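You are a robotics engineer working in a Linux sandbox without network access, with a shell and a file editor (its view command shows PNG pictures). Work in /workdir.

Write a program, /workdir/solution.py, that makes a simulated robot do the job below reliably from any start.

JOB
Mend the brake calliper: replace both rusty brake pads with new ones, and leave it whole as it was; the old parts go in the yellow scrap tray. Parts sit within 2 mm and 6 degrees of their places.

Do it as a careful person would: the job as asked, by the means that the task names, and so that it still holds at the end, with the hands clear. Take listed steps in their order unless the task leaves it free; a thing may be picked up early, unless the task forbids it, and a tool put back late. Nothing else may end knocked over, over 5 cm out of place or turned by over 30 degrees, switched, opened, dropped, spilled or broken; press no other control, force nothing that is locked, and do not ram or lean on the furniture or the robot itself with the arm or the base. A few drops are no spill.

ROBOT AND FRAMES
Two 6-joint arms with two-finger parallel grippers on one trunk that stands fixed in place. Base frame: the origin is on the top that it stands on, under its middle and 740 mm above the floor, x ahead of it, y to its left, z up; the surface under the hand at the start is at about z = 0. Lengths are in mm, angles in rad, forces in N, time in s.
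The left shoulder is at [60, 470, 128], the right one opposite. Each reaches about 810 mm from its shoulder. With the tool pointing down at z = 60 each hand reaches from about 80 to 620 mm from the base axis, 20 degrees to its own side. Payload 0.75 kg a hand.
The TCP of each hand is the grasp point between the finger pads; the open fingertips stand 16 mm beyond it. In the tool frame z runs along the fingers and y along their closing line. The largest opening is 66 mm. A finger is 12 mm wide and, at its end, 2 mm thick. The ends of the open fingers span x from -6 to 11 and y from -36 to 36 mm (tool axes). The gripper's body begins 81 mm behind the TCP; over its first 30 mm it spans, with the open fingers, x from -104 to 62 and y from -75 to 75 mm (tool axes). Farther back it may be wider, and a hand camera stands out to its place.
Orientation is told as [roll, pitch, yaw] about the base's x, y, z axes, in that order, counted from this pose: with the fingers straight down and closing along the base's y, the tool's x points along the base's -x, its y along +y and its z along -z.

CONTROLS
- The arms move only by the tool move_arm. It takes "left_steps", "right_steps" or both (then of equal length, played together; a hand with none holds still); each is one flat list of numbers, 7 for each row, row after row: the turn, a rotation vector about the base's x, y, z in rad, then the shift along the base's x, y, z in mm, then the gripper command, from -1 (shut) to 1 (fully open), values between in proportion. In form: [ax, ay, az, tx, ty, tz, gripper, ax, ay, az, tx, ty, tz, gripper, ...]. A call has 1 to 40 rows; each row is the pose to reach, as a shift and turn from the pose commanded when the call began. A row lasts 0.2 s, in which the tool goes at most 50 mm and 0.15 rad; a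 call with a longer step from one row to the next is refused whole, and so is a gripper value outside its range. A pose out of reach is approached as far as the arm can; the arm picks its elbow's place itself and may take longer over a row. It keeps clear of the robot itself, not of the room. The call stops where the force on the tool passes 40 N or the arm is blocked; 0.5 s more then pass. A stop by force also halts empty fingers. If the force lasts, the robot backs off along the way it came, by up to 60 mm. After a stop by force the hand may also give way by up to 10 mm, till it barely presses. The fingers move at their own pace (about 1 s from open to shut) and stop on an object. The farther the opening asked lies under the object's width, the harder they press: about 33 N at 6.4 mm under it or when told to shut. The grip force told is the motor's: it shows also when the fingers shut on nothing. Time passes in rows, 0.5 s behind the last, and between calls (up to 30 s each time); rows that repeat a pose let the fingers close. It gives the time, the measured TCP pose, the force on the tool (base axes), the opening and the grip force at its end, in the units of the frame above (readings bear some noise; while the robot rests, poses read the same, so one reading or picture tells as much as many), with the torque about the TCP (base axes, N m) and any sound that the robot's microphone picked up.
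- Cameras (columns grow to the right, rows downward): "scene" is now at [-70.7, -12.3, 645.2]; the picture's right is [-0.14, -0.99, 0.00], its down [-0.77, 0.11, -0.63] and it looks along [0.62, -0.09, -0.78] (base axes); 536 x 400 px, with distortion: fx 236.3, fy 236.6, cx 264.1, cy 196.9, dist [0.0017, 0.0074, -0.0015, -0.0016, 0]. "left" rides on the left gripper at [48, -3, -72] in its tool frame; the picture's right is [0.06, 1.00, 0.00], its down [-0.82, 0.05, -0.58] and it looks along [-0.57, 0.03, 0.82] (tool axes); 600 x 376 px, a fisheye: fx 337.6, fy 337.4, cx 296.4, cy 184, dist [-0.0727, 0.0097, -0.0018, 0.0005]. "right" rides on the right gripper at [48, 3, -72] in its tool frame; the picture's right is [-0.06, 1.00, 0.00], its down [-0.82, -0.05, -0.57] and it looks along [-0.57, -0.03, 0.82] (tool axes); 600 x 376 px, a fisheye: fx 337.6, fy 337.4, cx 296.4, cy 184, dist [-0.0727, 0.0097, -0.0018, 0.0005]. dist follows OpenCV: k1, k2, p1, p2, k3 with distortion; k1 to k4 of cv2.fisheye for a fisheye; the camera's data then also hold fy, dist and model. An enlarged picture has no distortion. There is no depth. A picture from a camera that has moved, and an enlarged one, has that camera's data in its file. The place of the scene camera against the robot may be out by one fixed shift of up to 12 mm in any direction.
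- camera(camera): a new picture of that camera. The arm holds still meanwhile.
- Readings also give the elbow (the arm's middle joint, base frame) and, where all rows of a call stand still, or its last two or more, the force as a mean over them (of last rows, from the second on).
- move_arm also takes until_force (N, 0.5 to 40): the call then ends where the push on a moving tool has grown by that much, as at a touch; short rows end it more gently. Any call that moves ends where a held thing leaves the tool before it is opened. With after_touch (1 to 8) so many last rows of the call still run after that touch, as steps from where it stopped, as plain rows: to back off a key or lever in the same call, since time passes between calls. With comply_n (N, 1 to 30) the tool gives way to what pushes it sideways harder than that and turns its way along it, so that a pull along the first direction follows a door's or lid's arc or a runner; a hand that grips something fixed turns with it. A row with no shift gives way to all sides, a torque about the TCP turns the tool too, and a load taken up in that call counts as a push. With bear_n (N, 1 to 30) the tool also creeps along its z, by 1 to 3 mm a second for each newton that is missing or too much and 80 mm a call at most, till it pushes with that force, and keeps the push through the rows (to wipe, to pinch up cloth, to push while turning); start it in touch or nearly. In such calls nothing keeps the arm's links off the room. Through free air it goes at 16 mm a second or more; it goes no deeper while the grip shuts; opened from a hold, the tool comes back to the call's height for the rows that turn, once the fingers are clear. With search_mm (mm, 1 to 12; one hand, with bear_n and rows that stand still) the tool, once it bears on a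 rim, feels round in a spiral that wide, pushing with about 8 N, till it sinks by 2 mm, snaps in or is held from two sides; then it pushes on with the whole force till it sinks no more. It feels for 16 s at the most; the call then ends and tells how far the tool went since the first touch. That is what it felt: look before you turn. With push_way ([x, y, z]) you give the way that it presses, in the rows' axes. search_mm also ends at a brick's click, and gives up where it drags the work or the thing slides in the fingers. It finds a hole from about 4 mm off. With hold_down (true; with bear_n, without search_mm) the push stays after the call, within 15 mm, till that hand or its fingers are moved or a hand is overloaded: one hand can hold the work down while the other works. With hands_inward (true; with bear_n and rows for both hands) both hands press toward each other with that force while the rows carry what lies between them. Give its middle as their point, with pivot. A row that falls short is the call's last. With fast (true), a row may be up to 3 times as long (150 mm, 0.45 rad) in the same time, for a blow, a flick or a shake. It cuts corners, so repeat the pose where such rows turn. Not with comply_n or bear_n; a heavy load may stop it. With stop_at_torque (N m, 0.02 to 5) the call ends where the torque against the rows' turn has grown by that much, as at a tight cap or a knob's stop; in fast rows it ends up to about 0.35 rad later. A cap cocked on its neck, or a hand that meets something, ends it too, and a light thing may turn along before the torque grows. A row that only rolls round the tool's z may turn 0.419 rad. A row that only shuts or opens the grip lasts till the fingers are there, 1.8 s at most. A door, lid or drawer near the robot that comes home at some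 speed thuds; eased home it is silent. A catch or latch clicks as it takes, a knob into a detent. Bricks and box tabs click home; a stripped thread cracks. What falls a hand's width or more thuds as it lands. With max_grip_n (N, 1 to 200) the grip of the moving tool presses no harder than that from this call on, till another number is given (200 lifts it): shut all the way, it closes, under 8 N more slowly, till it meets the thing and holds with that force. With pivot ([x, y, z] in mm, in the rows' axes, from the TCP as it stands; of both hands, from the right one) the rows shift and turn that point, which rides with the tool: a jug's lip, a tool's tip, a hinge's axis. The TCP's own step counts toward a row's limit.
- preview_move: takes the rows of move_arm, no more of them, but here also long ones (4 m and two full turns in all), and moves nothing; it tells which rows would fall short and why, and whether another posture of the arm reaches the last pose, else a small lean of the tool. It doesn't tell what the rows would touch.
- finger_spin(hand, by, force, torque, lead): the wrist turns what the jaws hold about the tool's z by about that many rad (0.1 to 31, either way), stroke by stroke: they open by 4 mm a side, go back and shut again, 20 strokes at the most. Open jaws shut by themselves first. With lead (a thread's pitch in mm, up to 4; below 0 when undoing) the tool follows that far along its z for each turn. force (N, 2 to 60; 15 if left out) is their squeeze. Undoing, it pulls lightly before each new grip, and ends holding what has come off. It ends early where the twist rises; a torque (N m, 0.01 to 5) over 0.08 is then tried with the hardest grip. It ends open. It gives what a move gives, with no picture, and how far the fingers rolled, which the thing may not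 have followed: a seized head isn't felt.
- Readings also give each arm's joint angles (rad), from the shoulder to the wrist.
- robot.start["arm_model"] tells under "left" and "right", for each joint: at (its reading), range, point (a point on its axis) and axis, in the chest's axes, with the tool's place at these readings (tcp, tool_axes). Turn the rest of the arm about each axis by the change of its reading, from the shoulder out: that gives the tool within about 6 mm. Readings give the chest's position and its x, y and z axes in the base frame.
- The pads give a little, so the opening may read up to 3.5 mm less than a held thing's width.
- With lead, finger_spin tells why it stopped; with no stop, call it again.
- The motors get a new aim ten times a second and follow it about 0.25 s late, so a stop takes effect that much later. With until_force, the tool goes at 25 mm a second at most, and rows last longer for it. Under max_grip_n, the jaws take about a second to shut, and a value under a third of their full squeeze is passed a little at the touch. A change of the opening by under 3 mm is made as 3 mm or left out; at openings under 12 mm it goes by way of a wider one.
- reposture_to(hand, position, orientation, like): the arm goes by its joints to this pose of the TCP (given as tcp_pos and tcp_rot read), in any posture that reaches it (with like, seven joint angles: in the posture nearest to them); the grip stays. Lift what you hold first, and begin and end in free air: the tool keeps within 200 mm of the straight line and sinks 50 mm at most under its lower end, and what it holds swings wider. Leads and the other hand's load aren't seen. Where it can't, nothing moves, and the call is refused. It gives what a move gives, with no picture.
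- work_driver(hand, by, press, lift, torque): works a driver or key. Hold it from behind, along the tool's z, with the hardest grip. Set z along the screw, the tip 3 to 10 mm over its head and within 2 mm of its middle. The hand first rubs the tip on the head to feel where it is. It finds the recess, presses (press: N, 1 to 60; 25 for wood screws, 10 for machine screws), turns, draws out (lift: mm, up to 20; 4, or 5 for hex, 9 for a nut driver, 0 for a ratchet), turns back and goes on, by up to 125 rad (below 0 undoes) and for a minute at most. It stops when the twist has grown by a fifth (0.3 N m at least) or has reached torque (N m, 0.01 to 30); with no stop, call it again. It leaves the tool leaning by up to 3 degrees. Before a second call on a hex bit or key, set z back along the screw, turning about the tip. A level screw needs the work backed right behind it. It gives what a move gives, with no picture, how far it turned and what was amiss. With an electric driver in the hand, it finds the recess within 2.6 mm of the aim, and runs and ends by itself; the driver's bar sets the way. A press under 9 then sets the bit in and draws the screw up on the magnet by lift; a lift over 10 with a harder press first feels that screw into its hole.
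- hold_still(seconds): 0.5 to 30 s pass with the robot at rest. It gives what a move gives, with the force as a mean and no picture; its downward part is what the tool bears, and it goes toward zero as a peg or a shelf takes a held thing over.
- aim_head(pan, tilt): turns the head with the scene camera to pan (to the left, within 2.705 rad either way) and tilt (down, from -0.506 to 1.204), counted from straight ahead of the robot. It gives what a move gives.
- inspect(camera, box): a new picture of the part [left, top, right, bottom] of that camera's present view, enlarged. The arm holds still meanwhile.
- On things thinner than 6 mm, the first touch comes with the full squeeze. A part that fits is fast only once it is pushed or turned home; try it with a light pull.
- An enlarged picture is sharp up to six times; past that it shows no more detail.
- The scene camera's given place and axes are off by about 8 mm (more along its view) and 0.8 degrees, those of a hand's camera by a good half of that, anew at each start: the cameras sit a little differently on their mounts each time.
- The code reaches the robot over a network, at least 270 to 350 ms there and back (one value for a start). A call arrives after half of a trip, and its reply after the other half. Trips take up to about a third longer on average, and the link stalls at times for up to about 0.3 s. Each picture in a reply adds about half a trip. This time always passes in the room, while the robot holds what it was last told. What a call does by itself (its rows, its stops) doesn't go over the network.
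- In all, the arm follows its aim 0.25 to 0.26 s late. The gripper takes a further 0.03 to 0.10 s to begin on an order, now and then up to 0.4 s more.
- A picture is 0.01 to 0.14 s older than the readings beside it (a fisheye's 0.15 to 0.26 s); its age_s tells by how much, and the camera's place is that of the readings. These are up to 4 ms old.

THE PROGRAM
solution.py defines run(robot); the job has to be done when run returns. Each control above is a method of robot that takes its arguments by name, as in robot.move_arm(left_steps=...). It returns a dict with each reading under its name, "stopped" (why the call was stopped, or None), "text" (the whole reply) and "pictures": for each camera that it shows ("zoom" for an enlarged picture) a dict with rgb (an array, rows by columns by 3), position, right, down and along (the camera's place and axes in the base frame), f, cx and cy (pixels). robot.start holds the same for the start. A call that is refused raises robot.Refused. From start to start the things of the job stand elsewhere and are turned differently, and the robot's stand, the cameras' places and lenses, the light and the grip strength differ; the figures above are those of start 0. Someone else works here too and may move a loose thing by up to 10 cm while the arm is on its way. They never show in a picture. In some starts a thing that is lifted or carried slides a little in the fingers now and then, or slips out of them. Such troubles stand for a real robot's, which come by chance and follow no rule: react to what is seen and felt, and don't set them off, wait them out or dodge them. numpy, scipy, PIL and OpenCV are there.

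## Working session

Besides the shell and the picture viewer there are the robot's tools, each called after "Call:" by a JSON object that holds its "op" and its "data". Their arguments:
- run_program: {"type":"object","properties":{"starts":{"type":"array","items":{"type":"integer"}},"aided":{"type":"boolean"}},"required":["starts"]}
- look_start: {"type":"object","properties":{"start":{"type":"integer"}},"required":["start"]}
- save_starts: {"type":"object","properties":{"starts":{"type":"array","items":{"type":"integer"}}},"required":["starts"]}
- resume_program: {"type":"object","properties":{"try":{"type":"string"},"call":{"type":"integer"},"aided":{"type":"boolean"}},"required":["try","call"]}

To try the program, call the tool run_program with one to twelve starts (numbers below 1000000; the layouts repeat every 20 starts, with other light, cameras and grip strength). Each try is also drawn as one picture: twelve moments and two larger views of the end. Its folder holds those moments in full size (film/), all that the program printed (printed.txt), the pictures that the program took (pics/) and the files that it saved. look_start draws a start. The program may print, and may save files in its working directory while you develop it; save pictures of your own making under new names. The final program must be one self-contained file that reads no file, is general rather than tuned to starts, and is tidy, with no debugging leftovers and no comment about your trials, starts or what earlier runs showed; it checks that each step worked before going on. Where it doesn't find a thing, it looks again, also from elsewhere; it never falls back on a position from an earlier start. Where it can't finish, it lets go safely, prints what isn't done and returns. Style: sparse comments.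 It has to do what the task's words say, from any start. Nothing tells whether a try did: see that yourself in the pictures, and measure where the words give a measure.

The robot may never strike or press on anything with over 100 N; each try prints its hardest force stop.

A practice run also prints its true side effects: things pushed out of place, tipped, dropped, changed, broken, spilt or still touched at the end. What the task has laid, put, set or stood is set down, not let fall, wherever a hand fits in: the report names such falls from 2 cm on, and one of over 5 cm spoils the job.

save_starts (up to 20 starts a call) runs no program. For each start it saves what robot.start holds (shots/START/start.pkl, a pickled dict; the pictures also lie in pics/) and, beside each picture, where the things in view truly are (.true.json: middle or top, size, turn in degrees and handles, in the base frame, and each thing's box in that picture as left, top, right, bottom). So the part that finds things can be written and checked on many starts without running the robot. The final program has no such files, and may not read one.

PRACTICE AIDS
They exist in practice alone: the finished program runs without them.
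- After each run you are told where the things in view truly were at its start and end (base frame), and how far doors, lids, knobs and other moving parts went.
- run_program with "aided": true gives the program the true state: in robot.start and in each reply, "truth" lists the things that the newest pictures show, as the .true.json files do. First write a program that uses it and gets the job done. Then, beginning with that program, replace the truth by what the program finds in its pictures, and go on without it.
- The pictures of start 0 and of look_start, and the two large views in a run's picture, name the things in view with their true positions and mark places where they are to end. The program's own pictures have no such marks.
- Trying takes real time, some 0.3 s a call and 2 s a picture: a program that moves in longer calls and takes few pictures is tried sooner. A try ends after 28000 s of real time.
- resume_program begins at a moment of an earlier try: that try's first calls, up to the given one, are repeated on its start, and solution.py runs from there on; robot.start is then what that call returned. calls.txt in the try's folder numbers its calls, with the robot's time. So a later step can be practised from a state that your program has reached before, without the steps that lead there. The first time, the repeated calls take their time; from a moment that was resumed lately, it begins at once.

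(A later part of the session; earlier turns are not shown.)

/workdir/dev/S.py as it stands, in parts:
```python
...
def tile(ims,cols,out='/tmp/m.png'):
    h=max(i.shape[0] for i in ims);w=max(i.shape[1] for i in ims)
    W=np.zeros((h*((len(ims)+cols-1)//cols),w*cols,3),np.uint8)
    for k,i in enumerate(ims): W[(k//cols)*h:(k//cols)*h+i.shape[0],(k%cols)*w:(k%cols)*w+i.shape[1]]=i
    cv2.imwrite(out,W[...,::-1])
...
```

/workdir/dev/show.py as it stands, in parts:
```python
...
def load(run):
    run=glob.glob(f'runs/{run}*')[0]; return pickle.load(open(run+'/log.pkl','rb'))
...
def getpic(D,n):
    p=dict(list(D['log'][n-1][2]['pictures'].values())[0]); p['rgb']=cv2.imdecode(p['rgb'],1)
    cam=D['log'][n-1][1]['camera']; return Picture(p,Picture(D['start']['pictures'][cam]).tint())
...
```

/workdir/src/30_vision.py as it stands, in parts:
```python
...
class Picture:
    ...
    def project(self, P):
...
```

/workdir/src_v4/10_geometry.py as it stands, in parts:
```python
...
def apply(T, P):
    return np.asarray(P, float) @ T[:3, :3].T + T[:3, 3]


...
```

```bash
cd /workdir && cat src/20_models.py src/30_vision.py; cat dev/debug.py; cat dev/show.py
```

```text
def calliper_model():
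    """Origin under the middle of the base plate; the pin enters along +y."""
    housing = rounded(47.2, 26, 30, 64.3, 6.9)
    solids = [(box(-64, 64, -74.1, 74.1, 0.3, 7.6), IRON),
              (lathe(-18, 40, 2, [(69, 7), (74, 7)], 6), STEEL),
              (lathe(18, 42, 2, [(68, 4), (76, 4)], 12), IRON),
              (prism(mirrored([(1.7, 40), (1.7, 61.8), (0.7, 64.4)]), 0, -38.8, 38.8), STEEL)]
    hiding = [(lathe(-18, 40, 2, [(60, 8), (69, 8)]), MASK), (box(-44, 44, -20, 20, 38, 40), OTHER),
              (box(-25, 25, -18, 18, 7, 31), IRON)]
    for s in (-1, 1):
        side, end = housing.copy(), housing.copy()
        side[:, 1] = s * np.maximum(s * side[:, 1], 14.6)
        end[:, 0] = s * np.maximum(s * end[:, 0], 42)
        solids += [(side, GOLD), (end, GOLD),
                   (lathe(0, 81, 1, [(s * 13.4, 8.55), (s * 22.55, 8.55)]), GOLD),
                   (prism(mirrored([(12, 63), (8.5, 81)]), 1, s * 13.45, s * 22.5), GOLD),
                   (lathe(s * 18, 46, 1, [(20, 16.5), (47, 16.5), (50, 13.5)]), GOLD),
                   (lathe(s * 51.4, 47.2, 1, [(-4, 5.8), (-2, 7.8), (14.7, 7.8), (16.7, 5.8)]), GOLD)]
        solids += [(lathe(s * 53, t * 63, 2, [(7.6, 4.1), (11, 4.1)], 6), STEEL) for t in (-1, 1)]
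        hiding += [(prism([(s * 44, 36), (s * 44, 54), (s * 84, 40), (s * 84, 16), (s * 70, 16)], 1, -11, -4), IRON),
                   (lathe(s * 51.4, 47.2, 1, [(16, 7), (37, 7)], 12), IRON)]
    return Body(solids, hiding)


def pad_model(colour):
    """Origin in the middle of the back's lower edge; the lining faces +y and the ear points along z."""
    solids = [(prism(mirrored([(35.2, 0), (38, 3), (38, 25), (33, 29), (10, 31)]), 1, 0, 3.6), colour),
              (prism(mirrored([(10, 25), (10, 47), (6, 51)]), 1, 0, 3.6), colour)]
    solids += [(prism([(s * 0.8, 3.6), (s * 33.4, 3.6), (s * 31.6, 8.9), (s * 0.8, 8.9)], 2, 2.4, 26), LINING)
               for s in (-1, 1)]
    return Body(solids, [(lathe(0, 41, 1, [(-0.02, 3.75), (3.62, 3.75)], 12), OTHER)])


def fingers(opening, near, far, colour):
    """Tool axes, with the origin midway between the fingertips."""
    return [(np.vstack([box(-4.92 - 0.366 * s, 4.92 + 0.2 * s, side * (opening / 2 - 0.14 + 0.102 * s),
                            side * (opening / 2 + 1.56 + 0.443 * min(s, 55)), -s, -s) for s in (near, far)]), colour)
            for side in (-1, 1)]


def finger_model(opening, colour):
    return Body(fingers(opening, 0, 30, colour), fingers(opening, 29, 70, colour))


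def hand_model(opening=None):
    """The hand's body and, given an opening, its fingers; with a margin that grows away from the fingertips."""
    solids = [box(-108, 60, -75, 75, -130, -97), box(20, 72, -24, 24, -130, -78)]
    if opening:
        solids += [points for points, _ in fingers(opening, 0, 30, BLACK) + fingers(opening, 29, 70, BLACK)]
    return Body([(P - 0.08 * np.sign(P) * P[:, 2:] * (1, 1, 0), BLACK) for P in solids])


BENCH = Body([(box(-200, 700, -700, 700, -100, 0), GREEN)], [(lathe(0, 0, 2, [(0, 62), (400, 30)], 8), MASK)])
CALLIPER, OLD_PAD, NEW_PAD = calliper_model(), pad_model(RUST), pad_model(RED)
TRAY = Body([(np.vstack([lathe(x, y, 2, [(0, 7.5), (26, 9.8), (28, 9.8)], 16)
                         for x in (-54.7, 54.7) for y in (-75.1, 75.1)]), YELLOW)])
# The pin's origin is under its head, and it points along +y.
PIN = Body([(lathe(0, 0, 1, [(-16, 6.95), (0, 6.95)], 6, np.pi / 2), MIRROR),
            (lathe(0, 0, 1, [(0, 2.5), (43, 2.5), (47, 1)], 12), STEEL)])
STAND = Body([(box(-26, 26, -40, 40, 0.3, 6.4), WOOD)]
             + [(box(-26, 26, y0, y1, 6.4, 19.7), WOOD) for y0, y1 in ((-40, -29.9), (-20.2, 20.2), (29.9, 40))])
REST = Body([(box(-20, 20, -26.1, 26.1, 1.6, 4.7), WOOD), (box(-20, 20, -23.7, -16, 4.7, 10.15), WOOD),
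             (box(-20, 20, 12.45, 20, 4.7, 14), WOOD)])

EAR, HEAD, POINT = np.array([(0, 1.8, 41), (0, -10, 0), (0, 47, 0)])
# Where a part can be gripped, the proper place first: point, closing axis and width.
PAD_GRIPS = [(EAR, X, 20), ((22, 1.8, 15), Z, 28), ((-22, 1.8, 15), Z, 28)]
PIN_GRIPS = [(HEAD, X, 12), ((0, 12, 0), X, 5), ((0, 25, 0), X, 5)]
HALF_TURN = turn(Z * np.pi)
PIN_SEAT = shift(0, -22.5, 81)
PIN_ON_REST = shift(0, -12, 17.4)
PAD_SEATS = [T @ shift(0, -10.8, 40) @ turn(X * -0.02) for T in (np.eye(4), HALF_TURN)]
STAND_SLOTS = [T @ shift(0, -29.25, 6.3) @ turn(X * -0.05) for T in (np.eye(4), HALF_TURN)]
# ---------------------------------------------------------------- vision

def features(rgb, blur=1.0):
    x = np.log(cv2.GaussianBlur(rgb.astype(np.float32), (0, 0), blur) + 10)
    return np.dstack([x[..., 0] - x[..., 1], x[..., 1] - x[..., 2], x.mean(2)])


def likeness(F, colour):
    c = COLOURS[colour]
    return np.exp(-0.5 * np.sum(((F - c[..., :3]) / c[..., 3:]) ** 2, -1))


def sample(image, uv):
    uv = uv.astype(np.float32)
    return cv2.remap(image, uv[..., 0], uv[..., 1], cv2.INTER_LINEAR, borderMode=cv2.BORDER_REPLICATE)


class Picture:
    def __init__(self, data, tint=0.0):
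        self.data, self.rgb = data, np.asarray(data['rgb'])
        self.size = np.array(self.rgb.shape[1::-1])
        self.focal = np.array([data['f'], data.get('fy', data['f'])])
        self.centre = np.array([data['cx'], data['cy']])
        axes = np.array([data['right'], data['down'], data['along']]).T
        self.pose = frame(Rotation.from_matrix(axes).as_matrix(), data['position'])
        self.features = features(self.rgb) - np.float32(tint)
        self.aim, self.maps = np.eye(4), {}

    def map(self, colour):
        if colour not in self.maps:
            self.maps[colour] = np.sqrt(likeness(self.features, colour))
        return self.maps[colour]

    def tint(self):
        """The camera's colour cast, judged by the green bench."""
        bench = self.features[likeness(self.features, GREEN) > 0.3]
        return np.r_[np.median(bench[:, :2], 0) - COLOURS[GREEN, :2], 0] if len(bench) > 2000 else np.zeros(3)

    def project(self, P):
        xy = P[..., :2] / np.maximum(P[..., 2:], 1e-3)
        r = np.maximum(norm(xy, axis=-1, keepdims=True), 1e-9)
        if self.data.get('model') == 'fisheye':
            xy = xy / r * np.arctan(r) * np.polyval(np.r_[self.data['dist'][::-1], 1], np.arctan(r) ** 2)
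        elif 'dist' in self.data:
            k1, k2, p1, p2, k3 = self.data['dist']
            xy = xy * (np.polyval([k3, k2, k1, 1], r * r) + 2 * (xy @ [p2, p1])[..., None]) + r * r * [p2, p1]
        return self.centre + self.focal * xy

    def rays(self, uv):
        uv = np.asarray(uv, float)
        xy = (uv - self.centre) / self.focal
        for _ in range(25 if 'dist' in self.data else 0):
            miss = (uv - self.project(np.insert(xy, 2, 1, -1))) / self.focal
            grow = 1 + 0.5 * np.sum(xy * xy, -1, keepdims=True) if self.data.get('model') == 'fisheye' else 1
            xy = xy + miss * grow
        return unit(np.insert(xy, 2, 1, -1))

    def inside(self, uv, margin=3):
        return np.all((uv > margin) & (uv < self.size - 1 - margin), -1)


def shoot(robot, camera, lens, tint, points):
    """A camera's whole view, or an enlarged picture of points given in its frame."""
    if points is None:
        return Picture(robot.camera(camera=camera)['pictures'][camera], tint)
    uv = lens.project(points)
    half = np.clip(np.ptp(uv, axis=0).max() / 2, 0.17 * lens.focal[0], lens.size[1] / 2)
    middle = np.clip((uv.min(0) + uv.max(0)) / 2, half, lens.size - half)
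    reply = robot.inspect(camera=camera, box=[int(v) for v in (*(middle - half), *(middle + half))])
    return Picture(reply['pictures']['zoom'], tint)


def cast(scene, rays):
    """Distance, colour and normal of what each ray meets in a list of (body, pose in the camera's frame)."""
    far, colours, normals = np.full(len(rays), 1e4), np.zeros(len(rays), int), np.zeros((len(rays), 3))
    for body, T in scene:
        R = T[:3, :3]
        t, c, n = body.cast(-R.T @ T[:3, 3], rays @ R)
        k = t < far
        far[k], colours[k], normals[k] = t[k], c[k], n[k] @ R.T
    return far, colours, normals


def outline(body, T, others, count=700, gap=0.25):
    """Points on the body's visible edges, with the way across each and the colours on its two sides."""
    E = body.edges
    front1, front2 = (np.sum(E[:, k:k + 3] * (inv(T)[:3, 3] - E[:, :3]), 1) > 0 for k in (6, 9))
    E = E[(front1 != front2) | (front1 & (np.sum(E[:, 6:9] * E[:, 9:], 1) < 0.8))]
    span = E[:, 3:6] - E[:, :3]
    ends = np.cumsum(norm(span, axis=1))
    at = np.arange(0.2, ends[-1], max(0.5, ends[-1] / count / 2))
    k = np.searchsorted(ends, at)
    along = unit(span[k])
    P = E[k, 3:6] - along * (ends[k] - at)[:, None]
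    Q = apply(T, P)
    across = unit(np.cross(Q, along @ T[:3, :3].T))
    scene = [(body, T), *others]
    (t1, c1, n1), (t2, c2, n2) = (cast(scene, unit(Q + s * gap * across)) for s in (-1, 1))
    distance = norm(Q, axis=1)
    seen = (np.maximum(t1, t2) > distance - 1) & (np.abs(np.minimum(t1, t2) - distance) < 4) & (Q[:, 2] > 20)
    crease = (np.abs(t1 - t2) > 4) | (np.sum(n1 * n2, 1) < 0.8)
    seen &= ((c1 != c2) | crease & (c1 != YELLOW)) & (c1 != MASK) & (c2 != MASK)
    return P[seen], along[seen], (across @ T[:3, :3])[seen], np.c_[c1, c2][seen]


def match_edges(pic, T, edges, reach):
    """For each model point, the likeliest picture edge within `reach` mm."""
    uv = pic.project(apply(T, edges[0]))
    P, along, across, colours = (e[pic.inside(uv)] for e in edges)
    if len(P) < 12:
        return None
    uv = pic.project(apply(T, P))
    tangent = unit(pic.project(apply(T, P + 0.1 * along)) - uv)
    step = (pic.project(apply(T, P + 0.1 * across)) - uv) * 10
    normal = tangent[:, ::-1] * [-1, 1]
    scale = np.median(np.abs(np.sum(step * normal, 1)))
    normal *= np.sign(np.sum(step * normal, 1))[:, None]
    pixels = max(reach * scale, 2.0)
    pitch = max(0.5, pixels / 20)
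    side = int(np.ceil(2.5 / pitch))
    s = np.arange(-int(pixels / pitch) - side, int(pixels / pitch) + side + 1) * pitch
    line = uv[:, None] + s[:, None] * normal[:, None]
    image = cv2.GaussianBlur(np.sqrt(pic.rgb / np.float32(255)), (0, 0), max(0.8, pitch))
    profile = sum(sample(image, line + k * tangent[:, None]) for k in (-1.5, 0, 1.5)) / 3
    slope = norm(np.gradient(profile, axis=1), axis=2) / min(pitch, 1)
    F = sample(pic.features, line)
    own1, own2 = likeness(F, colours[:, :1]), likeness(F, colours[:, 1:])
    fit1 = np.where(colours[:, :1] == OTHER, 1 - 0.8 * own2, own1)[:, :-2 * side]
    fit2 = np.where(colours[:, 1:] == OTHER, 1 - 0.8 * own1, own2)[:, 2 * side:]
    before, here, after = (slope[:, side + k:len(s) - side + k] for k in (-1, 0, 1))
    s = s[side:-side]
    quality = ((here >= before) & (here > after)) * np.clip(here / 0.04 - 0.15, 0, 1)
    quality = quality * np.sqrt(np.minimum(2 * fit1 + 0.02, 1) * np.minimum(2 * fit2 + 0.02, 1))
    best = np.arange(len(P)), (quality * (1 + 4 * np.minimum(here, 0.1)) * np.exp(-(s / pixels) ** 2)).argmax(1)
    bend = np.minimum(before - 2 * here + after, -1e-6)[best]
    found = s[best[1]] + pitch * np.clip(0.5 * (before - after)[best] / bend, -0.5, 0.5)
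    return P, uv + found[:, None] * normal, normal, quality[best], pixels


def fit(pic, body, T, others=(), reaches=(4, 2.5, 1.5, 0.8, 0.5), spread=(20, 0.2), guess=None):
    """Refine a pose in the camera's frame. Also returns the share of edges found and the pose's covariance."""
    centred = shift(body.middle)
    guess = (T if guess is None else guess) @ centred
    prior = np.repeat(spread, 6 // len(spread)) ** -2.0
    for reach in reaches:
        matched = match_edges(pic, T, outline(body, T, others), reach)
        if matched is None:
            return T, 0.0, np.diag(1 / prior)
        P, target, normal, quality, pixels = matched
        C, P = T @ centred, P - body.middle

        def miss(pose):
            return np.sum((pic.project(apply(pose, P)) - target) * normal, 1)

        for k in range(6):
            r = miss(C)
            J = np.array([(miss(C @ nudge(np.eye(4), d)) - r) / d.sum() for d in np.diag([1e-3] * 3 + [1e-5] * 3)]).T
            width = max(pixels * 0.6 * 0.75 ** k, 0.6)
            w = quality / (1 + (r / width) ** 2) ** 2 / (2 * width) ** 2
            drift = offset(np.eye(4), inv(guess) @ C)
            covariance = inv(J.T @ (J * w[:, None]) + np.diag(prior))
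            C = C @ nudge(np.eye(4), -covariance @ (J.T @ (w * r) + prior * drift))
        T = C @ inv(centred)
        share = np.mean((np.abs(miss(C)) < 0.5 * pixels) & (quality > 0.25))
    return T, share, covariance


def search(pic, body, T, others=(), reach=20, grid=48, steps=33):
    """Slide the model across the picture, by up to `reach` mm, to where its colours agree best."""
    def lattice(margin):
        ends = uv.min(0) - margin, uv.max(0) + margin
        return np.stack(np.meshgrid(*np.linspace(*np.clip(ends, -0.15 * pic.size, 1.15 * pic.size), grid).T), -1)

    uv, middle = pic.project(apply(T, body.corners)), apply(T, body.middle)
    border, pixels = 0.1 * np.ptp(uv, axis=0).max(), reach * pic.focal[0] / norm(middle)
    points, window = lattice(border).reshape(-1, 2), lattice(border + pixels)
    far, colours, _ = cast([(body, T)], pic.rays(points))
    on = (colours != OTHER) & (colours != MASK)
    around = (cv2.dilate(on.reshape(grid, grid).astype(np.uint8), np.ones((7, 7))).ravel() > 0) & (far > 1e3)
    if on.sum() < 10 or middle[2] < 20 or np.any(window[-1, -1] < window[0, 0] + 5):
        return T, -1.0
    free = (cast(others, pic.rays(window.reshape(-1, 2)))[0] > np.median(far[on])).reshape(grid, grid)
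    free = np.float32(free & pic.inside(window, 0))
    steps = np.linspace(-pixels, pixels, steps)
    shifts = np.stack(np.meshgrid(steps, steps), -1).reshape(-1, 2)

    def agreement(colour, k):
        if not k.any():
            return 0
        at = shifts[:, None] + points[k]
        seen = sample(free, (at - window[0, 0]) / (window[1, 1] - window[0, 0]))
        return np.mean(seen * (sample(pic.map(colour), at) - 0.35), 1)

    weights = {colour: np.sqrt(np.sum(colours == colour)) for colour in np.unique(colours[on])}
    score = sum(w * (agreement(c, colours == c) - 0.7 * agreement(c, around)) for c, w in weights.items())
    score = score / sum(weights.values()) - 0.02 * np.sum((shifts / pixels) ** 2, 1)
    start = np.clip(pic.project(middle), 0, pic.size)
    a, b = pic.rays([start, start + shifts[score.argmax()]])
    return turn(np.cross(a, b)) @ T, score.max()


def on_level(pic, directions, height):
    """Where rays of the camera meet a level plane."""
    d = directions @ pic.pose[:3, :3].T
    return pic.pose[:3, 3] + d * (height - pic.pose[2, 3]) / np.minimum(d[..., 2:], -1e-3)


def search_level(pic, body, pose, turns, others=(), reach=20):
    """The best (score, pose) among poses turned about the vertical and shifted along the bench."""
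    middle, found = apply(pose, body.middle), []
    for angle in turns:
        turned = shift(middle) @ turn(Z * angle) @ shift(-middle) @ pose
        T, score = search(pic, body, inv(pic.pose) @ turned, others, reach, grid=32, steps=15)
        found.append((score, shift(on_level(pic, apply(T, body.middle), middle[2]) - middle) @ turned))
    return max(found, key=lambda f: f[0])


def blobs(pic, body, colour, others):
    """Poses that stand the body on each place within the arms' range that shows its main colour."""
    size = np.ptp(body.corners, axis=0).max() * pic.focal[0] / pic.pose[2, 3]
    like = cv2.GaussianBlur(pic.map(colour), (0, 0), size / 5)
    peaks = (like == cv2.dilate(like, np.ones((int(size / 2) + 1,) * 2))) & (like > 0.1)
    rays = pic.rays(np.argwhere(peaks)[np.argsort(-like[peaks]), ::-1])
    P = on_level(pic, rays, body.middle[2])
    wanted = (P[:, 0] > -60) & (P[:, 0] < 560) & (np.abs(P[:, 1]) < 500) & (cast(others, rays)[0] > 5e3)
    return [shift(p - body.middle) for p in P[wanted][:8]]


def traces(pic, colour, scene, grid=150):
    """Places on the scene that show a colour out of place, the clearest first. The picture's colour maps are
    left showing only what the scene doesn't explain."""
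    rays = pic.rays(np.stack(np.meshgrid(*np.linspace((0, 0), pic.size - 1, grid).T), -1).reshape(-1, 2))
    far, colours, _ = cast([*scene, (BENCH, inv(pic.pose))], rays)
    expected = cv2.resize(colours.reshape(grid, grid).astype(np.uint8), pic.size, interpolation=cv2.INTER_NEAREST)
    explained = np.zeros(expected.shape, np.float32)
    for c in np.unique(expected):
        there = cv2.dilate(np.uint8(expected == c), np.ones((9, 9)))
        plain = pic.features[..., 2] < np.median(pic.features[expected == c, 2]) + (0.35 if c == IRON else 9)
        explained = np.maximum(explained, there * (1 if c == MASK else plain * np.minimum(1.5 * pic.map(c), 1)))
    for c in range(MASK):
        pic.maps[c] = np.minimum(2 * pic.map(c), 1) * (1 - explained)
    odd = cv2.resize(pic.map(colour), (grid, grid), interpolation=cv2.INTER_AREA)
    cell = np.median(far) / pic.focal[0] * pic.size[0] / grid
    odd = cv2.GaussianBlur(odd, (0, 0), 10 / cell) - cv2.GaussianBlur(odd, (0, 0), 40 / cell)
    peaks = np.flatnonzero((odd == cv2.dilate(odd, np.ones((int(50 / cell) + 1,) * 2))) & (odd > 0.03))
    peaks = peaks[np.argsort(-odd.ravel()[peaks])]
    return apply(pic.pose, rays[peaks] * (far[peaks, None] - 6))


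def glint(pic, T):
    """How much brighter than both its surroundings the shaft of a pin at this pose is, along most of its length."""
    across = unit(np.cross(T[:3, 1], T[:3, 3]))
    P = apply(T, np.outer(np.arange(3, 42, 2), Y))[:, None] + np.outer([-5, -1.5, -0.75, 0, 0.75, 1.5, 5], across)
    light = sample(pic.features[..., 2], pic.project(P))
    return np.clip(np.percentile(light[:, 1:-1].max(1) - light[:, [0, -1]].max(1), 35), -0.5, 0.5)



# ================= DEBUG
import pickle, sys, traceback, time
np.set_printoptions(linewidth=200, suppress=True, precision=1)
import builtins, io
_TXT = io.StringIO()
def print(*a, **k):
    builtins.print(*a, file=_TXT)
    if str(a[0]).strip().startswith(('TROUBLE', 'STOPPED', 'Not done', 'Gave', 'calls', 'Done', '!!')): builtins.print(*a)
_LOG = []; _FITS = []; _N = [0]
class _R:
    def __init__(s, r): s._r = r; s.start = r.start; s.Refused = r.Refused
    def __getattr__(s, n):
        def call(**k):
            r = getattr(s._r, n)(**k); _N[0] += 1
            _LOG.append((n, k, r))
            if r.get('stopped'): print('   STOPPED', _N[0], n, r['stopped'])
            if 'heard' in r: print('   SOUND', _N[0], r['heard'])
            return r
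        return call
def _rel(T):
    return f'{T[:3,3]} {np.degrees(rotvec(T))}'
_fit = fit
def fit(pic, body, T, others=(), *a, **k):
    out = _fit(pic, body, T, others, *a, **k); _FITS.append((_N[0], sys._getframe(1).f_code.co_name, body, T, list(others), out, pic.pose.copy())); return out
def _wrap(cls, name, after=None, before=None):
    f = getattr(cls, name, None)
    if f is None: return
    def g(s, *a, **k):
        if before: before(s, *a, **k)
        r = f(s, *a, **k)
        if after: after(s, r, *a, **k)
        return r
    setattr(cls, name, g)
def _share(w=None): return ' '.join(f'{f[5][1]:.2f}' for f in _FITS[-12:] if f[0] == _N[0] and w in (None, f[1]))
_fix = [None]
def _t(s, r, arm, pic, thing, *a, **k):
    _fix[0] = thing
    print(f' {_N[0]} {arm.side[0]} {thing.name} {r} {_share()} tip {(inv(thing.pose)@arm.pose)[:3,3]} F {arm.force} w {arm.opening}')
_wrap(Bench, 'track', _t)
_wrap(Job, 'check_part', lambda s, r, arm, p, *a, **k: print(f'   {_N[0]} {p.name} {_share("measure")} at {_rel(inv(_fix[0].pose)@p.pose) if p.on and _fix[0].known else _rel(p.pose)}' + (f' in hand {_rel(upright()@p.at)}' if isinstance(p.on, Arm) else '')))
_wrap(Bench, 'spot', lambda s, r, e, t, *a, **k: print(f' {_N[0]} spot', t.name, r, _rel(t.pose) if r else '', [round(float(f[5][1]), 2) for f in _FITS if f[0] == _N[0]]))
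_wrap(Arm, 'calibrate', lambda s, r, pic: print(f' {_N[0]} calibrate', r, _share(), _rel(inv(s.stated_mount) @ s.mount)))
for _n in 'remove_pin scrap fit_pad fit_pin push_pin straighten lay pick_up recover withdraw'.split():
    _wrap(Job, _n, before=lambda s, *a, _n=_n, **k: print('==', _n, _N[0]))
_move = Arm.move
def _m(s, *g, **k):
    a = s.pose; _move(s, *g, **k)
    if k.get('push') is not None: print(f'     {_N[0]} push {k["push"]} went {offset(a, s.pose)[:3]} err {offset(g[-1], s.pose)[:3]} F {s.force} w {s.opening}')
Arm.move = _m
_wrap(Job, 'make_out', lambda s, r, arm, p, place, *a: print(f' {_N[0]} make_out', arm.side, p.name, place, r, _rel(p.pose) if r else '', getattr(p.on, 'name', None), sorted([round(float(f[5][1]), 2) for f in _FITS if f[0] == _N[0] and f[1] == 'sight'])[-2:]))
_wrap(Job, 'grasp', before=lambda s, arm, p, goal, w: p.on is None and print('   stray grasp', w, _rel(goal() @ inv(upright())), 'room', round(s.room(hand_model(w + 10), raised(goal(), SINK + 3), p), 1)))
_SIGHTS = []
_mo = Bench.scene
def _sc(s, pic, without=()):
    r = _mo(s, pic, without)
    if sys._getframe(1).f_code.co_name in ('sight', 'hiding_places'): _SIGHTS.append((_N[0], sys._getframe(1).f_locals['part'].name, pic.pose.copy(), r))
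    return r
Bench.scene = _sc
_fly = Job.fly; _flights = {}; _rng = []
def _f(s, arm, goal):
    if not _rng: _rng.append(np.random.default_rng(int(abs(sum(s.robot.start['left_tcp_pos'])) * 10) + _DROPS.get('seed', 0)))
    for p in s.carried(arm):
        w = sys._getframe(1).f_code.co_name; w = 'scrap' if w in ('lay', 'hover') and p in s.old else w
        n = _flights[w] = _flights.get(w, 0) + 1
        if n in _DROPS.get(w, ()):
            here = arm.pose; u = _rng[0].uniform(-0.15, 1.0)
            a, b = [raised(T, max(CLEAR - T[2, 3], 0)) for T in (here, goal)]
            arm.move(a, nudge(a, offset(a, b) * [1, 1, 1, 0, 0, 0] * max(u, 0)))
            arm.open(arm.opening + 8); arm.open(0)
            print('!! forced drop', p.name, _N[0], round(u, 2), arm.pose[:3, 3])
            raise Trouble('the held thing left the tool')
    _fly(s, arm, goal)
Job.fly = _f
_seen = set(); _r2 = []
def _shifter(name, which):
    f = getattr(Job, name)
    def g(s, *a):
        key = (name, id(a[0]) if a and isinstance(a[0], Thing) else a[0].tobytes() if a else 0)
        if _DROPS.get('shift') and key not in _seen:
            _seen.add(key)
            if not _r2: _r2.append(np.random.default_rng(int(abs(sum(s.robot.start['left_tcp_pos'])) * 10)))
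            t = getattr(s, which); r, ang, yaw = _r2[0].uniform((15, 0, -0.3), (100, 6.28, 0.3))
            if t.known:
                t.at = shift(r * np.cos(ang), r * np.sin(ang), 0) @ t.at @ turn(Z * yaw)
                print('!! belief shift', which, _N[0], round(r), round(np.degrees(ang)), round(np.degrees(yaw)))
        return f(s, *a)
    setattr(Job, name, g)
for _a in (('remove_pin', 'rest'), ('scrap', 'tray'), ('fit_pad', 'stand'), ('fit_pin', 'rest')): _shifter(*_a)
_init = Trouble.__init__
def _ti(s, *a): _init(s, *a); print('   TROUBLE', _N[0], *a, _share())
Trouble.__init__ = _ti
_run = run
def run(robot):
    try: _run(_R(robot))
    except Exception: print('!!', traceback.format_exc())
    print('calls', _N[0], 'pictures', sum(n in ('inspect', 'camera') for n, _, _ in _LOG))
    open('log.txt', 'w').write(_TXT.getvalue())
    def plain(b): return dict(vars(b))
    cache = {}
    P = lambda b: cache.setdefault(id(b), plain(b))
    for n, k, r in _LOG:
        for p in r.get('pictures', {}).values(): p['rgb'] = cv2.imencode('.jpg', np.asarray(p['rgb']), [cv2.IMWRITE_JPEG_QUALITY, 97, cv2.IMWRITE_JPEG_SAMPLING_FACTOR, cv2.IMWRITE_JPEG_SAMPLING_FACTOR_444])[1]
    pickle.dump(dict(start=robot.start, log=_LOG, sights=[(n, w, pp, [(P(o), U) for o, U in oth]) for n, w, pp, oth in _SIGHTS], fits=[(n, w, P(b), T, [(P(o), U) for o, U in oth], out, pp) for n, w, b, T, oth, out, pp in _FITS]), open('log.pkl', 'wb'))
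"""show.py run cols scale call[,call...]  (suffix r = raw)"""
from S import *
def load(run):
    run=glob.glob(f'runs/{run}*')[0]; return pickle.load(open(run+'/log.pkl','rb'))
def B(d): b=Body.__new__(Body); b.__dict__.update(d); return b
np.set_printoptions(legacy="1.25")
def getpic(D,n):
    p=dict(list(D['log'][n-1][2]['pictures'].values())[0]); p['rgb']=cv2.imdecode(p['rgb'],1)
    cam=D['log'][n-1][1]['camera']; return Picture(p,Picture(D['start']['pictures'][cam]).tint())
if __name__=='__main__':
    D=load(sys.argv[1]); ims=[]
    for a in sys.argv[4].split(','):
        n=int(a.rstrip('r')); pic=getpic(D,n); im=(255*(pic.rgb/255.)**0.8).astype(np.uint8)
        fs=[f for f in D['fits'] if f[0]==n]; best={}
        for f in fs:
            k=(f[1],id(f[2]),round(f[3][0,3]/12) if f[1]=='measure' else 0)
            if k not in best or f[5][1]>best[k][5][1]: best[k]=f
        if not a.endswith('r'):
          for k,f in enumerate(best.values()):
            T=f[5][0];P=outline(B(f[2]),T,[(B(o),U) for o,U in f[4]],600)[0]
            for u,v in pic.project(apply(T,P)): cv2.circle(im,(int(u*8),int(v*8)),6,[(0,255,255),(255,0,255),(0,255,0),(255,255,0)][k%4],-1,cv2.LINE_AA,3)
        s=float(sys.argv[3]); im=cv2.resize(im,None,fx=s,fy=s,interpolation=cv2.INTER_AREA); cv2.putText(im,a,(3,14),0,0.5,(255,255,255)); ims.append(im)
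    tile(ims,int(sys.argv[2]))
```

```bash
cd /workdir && awk '/== fit_pin/{f=1} f' runs/028_start107/log.txt | head -70 | cut -c1-220; python3 dev/show.py 028_start107 3 0.6 303,310,316,318,325r,328r
```

```text
== fit_pin 262
 265 r pin rest True 0.84 tip [  1.  -24.2  61.7] F [1.1 0.8 2.6] w 24.6
   266 pad pin 0.92 0.85 0.92 at [  2.7 -12.8  15.6] [ 0.7 30.1 -0.5]
 269 r pin rest True 0.86 tip [  2.7 -23.5  33.2] F [ 1.3  1.5 -1.9] w 24.6
   270 pad pin 0.92 0.84 0.92 at [  2.6 -12.8  15.9] [ 0.7 29.8 -0.4]
 277 r pin rest True 0.76 tip [  1.7 -24.   11.6] F [ 0.   1.4 -1.5] w 24.6
   278 pad pin 0.86 0.86 0.85 at [  2.7 -13.8  17.2] [-0.1 30.1 -0.6]
 280 r pin rest True 0.77 tip [  2.2 -23.5  13.9] F [-1.1  0.8 -4.2] w 24.6
   281 pad pin 0.81 0.82 0.90 at [  2.7 -13.3  16.5] [ 0.1 29.7 -0.6]
 283 r pin rest True 0.86 tip [  2.1 -23.7  14.7] F [-2.1 -1.1  0. ] w 12.5
   284 pad pin 0.97 0.97 0.96 at [  2.3 -12.5  16.1] [ 0.4 29.4 -0.8] in hand [ 0.1 11.2 -0.5] [-9.3 29.4 -2.9]
 292 r calliper True 0.42 0.63 tip [ -0.4 -91.9  78.3] F [ 0.1  1.3 -3.7] w 12.5
   293 pad pin 0.78 0.73 0.77 at [ -0.8 -80.8  79.4] [ 0.  -0.7  0. ] in hand [ 0.2 11.1 -0.7] [-9.3 28.6 -2.8]
 295 r calliper True 0.64 tip [  0.7 -84.3  79.4] F [-2.4 -5.4 -1.1] w 12.5
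   296 pad pin 0.81 0.83 0.79 at [ -0.2 -73.   80.7] [ 0.3  1.7 -0. ] in hand [-0.1 11.4 -0.4] [-9.2 30.6 -2.9]
     297 push [ 0.  0. -0.] went [1.4 4.6 1.2] err [ 1.1 -0.4  0.8] F [-0.4 -6.8  0.9] w 12.5
     298 push [ 0.   0.3 -0. ] went [-0.6  5.2 -1.1] err [0.9 0.2 0. ] F [-1.7 -6.9  0.4] w 12.5
     299 push [ 0.   0.2 -0. ] went [-0.   4.8  0.2] err [ 1.1 -0.3  0.1] F [-2.2 -7.9 -1.4] w 12.5
     300 push [ 0.   0.4 -0. ] went [-0.8  5.4 -0.5] err [ 0.4  0.4 -0.5] F [-2.1 -6.7 -0.9] w 12.5
     301 push [0. 0. 0.] went [0.2 0.4 0.3] err [0.2 0.4 0.3] F [-1.5 -6.6 -0.3] w 12.5
 302 r calliper True 0.66 tip [  0.8 -63.8  79.4] F [-1.5 -6.6 -0.3] w 12.5
   303 pad pin 0.75 0.79 0.72 at [ -0.2 -52.8  80.6] [0.1 0.  0.3] in hand [-0.2 11.1 -0.3] [-9.2 30.7 -2.9]
     304 push [ 0.  0. -0.] went [ 0.2  2.7 -0.2] err [ 0.  -2.3 -0.6] F [ -3.6 -12.    0.9] w 12.5
     305 push [ 0.   1.9 -0. ] went [ 0.5  0.9 -0.5] err [ 0.6 -4.1 -1.4] F [ -2.6 -13.2   0.8] w 12.5
     306 push [ 0.   5.1 -0. ] went [ 0.1  2.5 -0.1] err [ 0.8 -2.5 -1.9] F [ -1.2 -14.3  -1.4] w 12.5
     307 push [ 0.1  7.1 -0. ] went [-0.3  4.1  0.6] err [ 0.8 -1.  -1.8] F [ -1.6 -12.1   1.3] w 12.5
   308 pad pin 0.78 0.77 0.76 at [  0.3 -42.9  80.3] [-0.3 -0.6 -0.1] in hand [-0.2 10.8 -0.3] [-9.2 30.2 -2.9]
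     309 push [ 0.1  8.1 -0. ] went [-0.2  0.9 -0.3] err [ 0.7 -4.1 -2.3] F [ -2.6 -21.   -0.1] w 12.5
   310 pad pin 0.71 0.73 0.70 at [  0.2 -41.9  80. ] [-0.6 -0.2 -0.2] in hand [-0.2 10.9 -0.3] [-9.2 30.1 -2.9]
     311 push [ 0.1 11.3 -0. ] went [ 0.7  0.6 -0.5] err [ 1.5 -4.4 -3.2] F [ -2.1 -19.5   0.4] w 12.5
   312 pad pin 0.72 0.77 0.70 at [  0.9 -41.3  79.5] [-0.9 -0.2 -0.3] in hand [-0.2 10.9 -0.3] [-9.2 30.  -2.9]
     313 push [ 0.1 14.8 -0. ] went [-0.4  1.1  1. ] err [ 1.5 -4.  -2.7] F [ -1.3 -26.1  -4.4] w 12.5
   314 pad pin 0.80 0.79 0.78 at [  0.5 -40.8  80.4] [-0.8 -0.3 -0.3] in hand [-0.2 10.3 -0.2] [-9.2 29.7 -2.9]
     315 push [ 0.1 18.4 -0. ] went [-0.6  2.   0.8] err [ 1.1 -3.  -2.1] F [  0.7 -26.   -7.2] w 12.5
   316 pad pin 0.76 0.77 0.75 at [ -0.  -41.   81.4] [-0.5 -0.3 -0.2] in hand [-0.2  8.2  0.1] [-9.2 29.6 -2.8]
     317 push [ 0.2 22.6 -0. ] went [-1.   6.7  0.7] err [ 0.1  1.7 -1.2] F [  0.5 -26.7  -2.2] w 12.5
   318 pad pin 0.29 0.33 0.25 0.82 at [ -1.1 -41.9  82.1] [ 0.  -0.8  0.4] in hand [-0.2  0.7  1.4] [-9.3 29.2 -2.8]
   STOPPED 319 move_arm stopped in row 3 (right hand): the held thing left the tool; the commanded pose is now the measured one
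   TROUBLE 319 stopped in row 3 (right hand): the held thing left the tool; the commanded pose is now the measured one 
== recover 319
== fit_pin 323
 325 r calliper True 0.63 tip [ -3.9 -56.9 152.8] F [-6.  -7.8 -3. ] w 65.9
 325 make_out right pad pin [285.3 -31.9   0. ] False  None [0.2, 0.21]
 328 l calliper True 0.50 0.53 tip [ -4.7  33.6 142.4] F [-5.4 10.2 -3.4] w 65.7
 328 make_out left pad pin [285.3 -31.9   0. ] False  None [0.3, 0.33]
 333 r calliper True 0.55 0.56 tip [ 42.2 -89.3 154.9] F [-5.  -6.9 -3. ] w 65.9
 333 make_out right pad pin [334.4 -60.4  12.8] False  None [0.23, 0.32]
 336 l calliper True 0.49 0.48 tip [ 43.1  33.1 142. ] F [-6.  10.1 -2.9] w 65.7
 336 make_out left pad pin [334.4 -60.4  12.8] False  None [0.33, 0.34]
 339 r calliper True 0.56 0.59 tip [-72.  -52.1 192.8] F [-2.6 -9.4 -3.3] w 65.9
 339 make_out right pad pin [219.5 -24.   51. ] False  None [0.33, 0.38]
 342 l calliper True 0.49 0.52 tip [-75.   41.1 191.3] F [-3.4 10.5 -4.7] w 65.7
 342 make_out left pad pin [219.5 -24.   51. ] False  None [0.26, 0.69]
 345 r scrap tray True 0.86 tip [ -33.3 -128.5  148.8] F [ -3.5 -11.7  -3.7] w 65.9
 345 make_out right pad pin [241.4 171.3  34. ] False  None [0.66, 0.79]
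 348 l scrap tray True 0.98 tip [-35.7  18.1 182.7] F [-3.   4.6 -2.2] w 65.7
 348 make_out left pad pin [241.4 171.3  34. ] False  None [0.18, 0.19]
 350 make_out left pad pin [468.5  95.3   4.6] False  None [0.33, 0.33]
 353 r calliper True 0.48 0.49 tip [104.2 -60.8 141.5] F [ -7.6 -10.9  -3.5] w 65.9
 353 make_out right pad pin [395.3 -31.9   0. ] False  None [0.14, 0.36]
 356 l calliper True 0.51 0.48 tip [104.   60.9 126.9] F [-7.5  9.3 -2.8] w 65.7
 356 make_out left pad pin [395.3 -31.9   0. ] False  None [0.31, 0.32]
 359 r scrap tray True 0.86 tip [  10.5 -196.   128.6] F [ -4.2 -11.5  -2.9] w 65.9
 359 r calliper True 0.86 0.54 0.54 tip [ -8.7  24.1 128.4] F [ -4.2 -11.5  -2.9] w 65.9
 359 make_out right pad pin [285.3  78.1   0. ] False  None [0.35, 0.46]
 362 l scrap tray True 0.90 tip [  8.8 -72.9 147.1] F [-3.6  6.2 -1.9] w 65.7
 362 l calliper True 0.90 0.48 0.48 tip [-10.9 146.4 144.6] F [-3.6  6.2 -1.9] w 65.7
 362 make_out left pad pin [285.3  78.1   0. ] False  None [0.14, 0.15]
 365 r calliper True 0.63 tip [  -9.  -172.7  145.8] F [-3.3 -6.1 -2. ] w 65.9
 365 make_out right pad pin [ 285.3 -141.9    0. ] False  None [0.42, 0.5]
```

View /tmp/m.png

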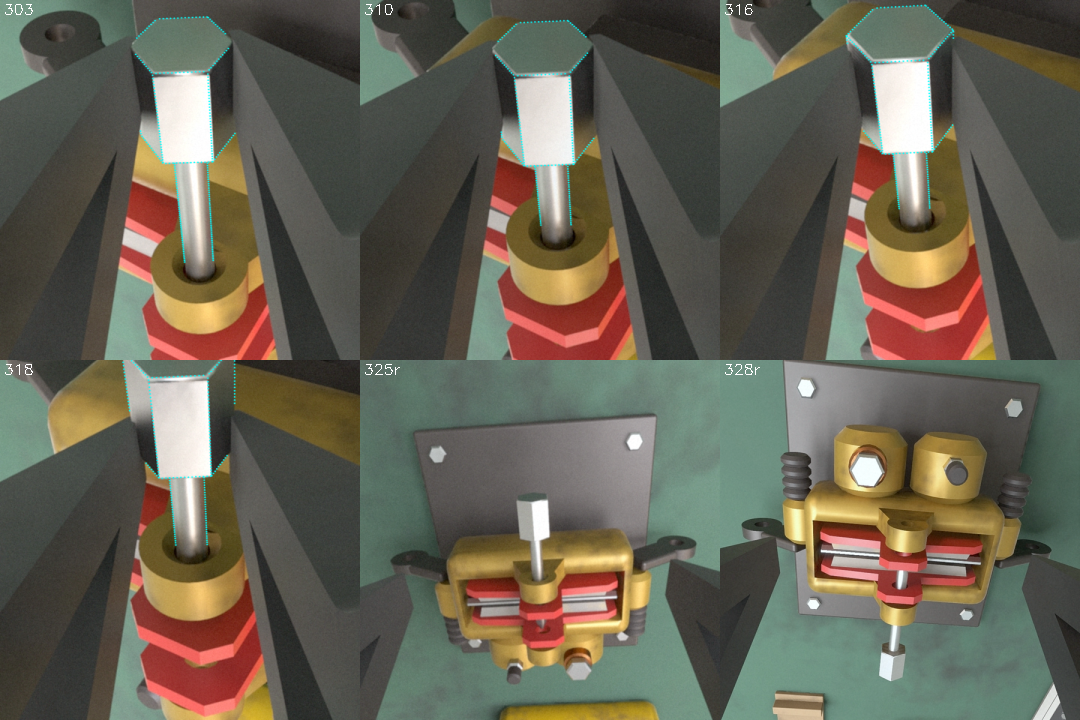

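```bash
cd /workdir && cat > /tmp/z.py <<'E'
import sys; sys.path.insert(0,'dev')
from show import *
D=load('028_start107'); ims=[]
for n,(u,v) in ((325,(290,400)),(328,(300,370)),(333,(400,400)),(336,(200,380)),(353,(500,380)),(359,(300,200))):
    p=getpic(D,n); im=(255*(p.rgb/255.)**0.8).astype(np.uint8)
    f=[f for f in D['fits'] if f[0]==n and f[1]=='track'][-1]
    u,v=p.project(apply(f[5][0],np.array([0,0,81.]))).astype(int)
    c=cv2.getRectSubPix(im,(120,120),(float(u),float(v)))
    c=cv2.resize(c,None,fx=3,fy=3,interpolation=cv2.INTER_CUBIC); cv2.putText(c,str(n),(3,14),0,0.5,(255,255,255)); ims.append(c)
tile(ims,3)
E
python3 /tmp/z.py; awk '/== fit_pad/{f=1} /== fit_pin/{f=0} f' runs/028_start107/log.txt | grep -v push | cut -c1-200 | tail -42
```

```text
== fit_pad 168
 171 r pad stand True 0.93 tip [ -3.6 -24.3  93.6] F [ 1.8 -0.6  1.9] w 32.8
   171 new pad 0.93 at [  0.1 -29.2   6.1] [-2.7 -0.3  0. ]
 177 r pad stand True 0.96 tip [  1.1 -25.5  64.1] F [-0.4  0.7 -4.4] w 32.8
   177 new pad 0.97 at [  0.1 -29.3   6.1] [-2.7 -0.3  0. ]
 179 r pad stand True 0.89 tip [  0.2 -25.4  43. ] F [0.2 1.2 3.4] w 32.8
   179 new pad 0.96 at [  0.  -29.3   6.1] [-2.8 -0.3  0.1]
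 181 r pad stand True 0.71 tip [  0.3 -26.   43.2] F [0.5 2.3 4.5] w 19.6
   181 new pad 0.93 at [  0.4 -30.4   6.6] [-3.6  0.  -0. ] in hand [ -0.4  -2.6 -36.7] [  -0.4  -11.4 -179.6]
 186 r pad stand True 0.91 tip [ -1.  -26.3  71.5] F [-2.1 -2.  -3.4] w 19.6
   186 new pad 0.93 at [ -2.1 -30.8  35.3] [-3.8  0.5 -0.3] in hand [  0.7  -2.5 -36.4] [  -0.2  -11.1 -179.6]
 192 r calliper True 0.69 tip [  1.1   6.7 134.9] F [ 0.6  4.6 -2.4] w 19.6
   192 new pad 0.92 at [ 1.   8.4 98.6] [  0.4   0.7 179.9] in hand [ -0.2  -2.7 -36.3] [  0.5  11.5 179.6]
 201 r calliper True 0.66 tip [  0.4   8.6 107.5] F [0.8 2.7 0.5] w 19.6
   201 new pad 0.88 at [ 0.4 10.5 71.2] [   0.1   -0.3 -179.9] in hand [ -0.2  -2.7 -36.3] [  -0.6  -11.7 -179.4]
 211 r calliper True 0.62 tip [-0.6  9.5 76.5] F [3.3 4.4 6.7] w 19.6
   211 new pad 0.84 at [-0.8 10.4 40.3] [  -0.4   -2.2 -180. ] in hand [ -0.3  -4.1 -35.9] [  -0.8  -14.8 -179.1]
 214 r calliper True 0.64 tip [ -1.3   9.2 101.6] F [-0.4 -0.1 -4.5] w 31.6
   214 new pad 0.84 at [-0.8 10.6 40.2] [  -0.2    1.7 -179.9]
== fit_pad 214
 217 r pad stand True 0.91 tip [-0.4 26.8 93. ] F [ 1.9 -0.4  2.9] w 31.6
   217 new pad 0.85 at [-0.1 29.   5.7] [   0.1    4.4 -179.9]
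 220 r pad stand True 0.87 tip [ 0.3 25.2 64. ] F [-1.1 -1.6  1.9] w 31.6
   220 new pad 0.85 at [-0.1 28.9  5.6] [   0.1    4.5 -179.9]
 225 r pad stand True 0.84 tip [-0.  25.4 41.2] F [-0.4 -1.5 -2.4] w 31.6
   225 new pad 0.87 at [-0.1 28.9  5.7] [ -0.1  -4.4 179.9]
 228 r pad stand True 0.86 tip [ 0.2 24.8 42.7] F [ 0.  -1.4 -4.8] w 31.6
   228 new pad 0.85 at [-0.2 28.9  5.6] [ -0.1  -4.4 179.9]
 230 r pad stand True 0.94 tip [ 0.2 24.9 43.3] F [ 1.9 -0.2 -0.8] w 19.6
   230 new pad 0.84 at [-0.1 28.9  5.8] [   0.     4.5 -179.9] in hand [  0.3 -10.5 -36.2] [-12.9   0.   -0.1]
 235 r pad stand True 0.83 tip [-1.7 23.2 72.1] F [ 0.8  0.7 -3. ] w 19.6
   235 new pad 0.86 at [-1.  26.9 34.4] [   0.     3.8 -179.7] in hand [ -1.  -10.5 -36.4] [-12.8   0.4  -0.2]
 240 r calliper True 0.62 tip [  1.6  -5.6 134.1] F [ 4.1  8.3 -0.8] w 19.6
   240 new pad 0.76 at [ 1.9 -8.3 96.4] [-0.7 -0.2  0.2] in hand [ -0.  -10.8 -36.2] [-13.3   0.2   0. ]
 242 r calliper True 0.63 tip [  0.7  -6.8 136.6] F [ 4.7  9.2 -0.2] w 19.6
   242 new pad 0.79 at [ 0.7 -8.8 99.2] [ 0.2  0.3 -0.1] in hand [  0.1 -10.4 -35.9] [-12.9   0.2  -0. ]
 249 r calliper True 0.58 0.58 tip [ -0.1  -9.  107.9] F [-3.5 -9.2 -2.4] w 19.6
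   249 new pad 0.61 at [  0.4 -11.3  70.2] [-0.7 -0.   0.2] in hand [  0.4 -10.6 -36.2] [-13.4   0.2   0. ]
 259 r calliper True 0.57 0.57 tip [-0.7 -7.6 77.2] F [-2.1 -3.   3. ] w 19.6
   259 new pad 0.70 at [ -0.6 -10.8  40.3] [-0.5  0.1  0.1] in hand [  0.2 -11.9 -35. ] [-14.3  -0.    0. ]
 262 r calliper True 0.58 0.58 tip [ -1.6  -6.5 105.4] F [-0.7  0.3 -4.7] w 31.6
   262 new pad 0.83 at [ -0.4 -11.   39.3] [-2.5 -0.1 -0.1]
```

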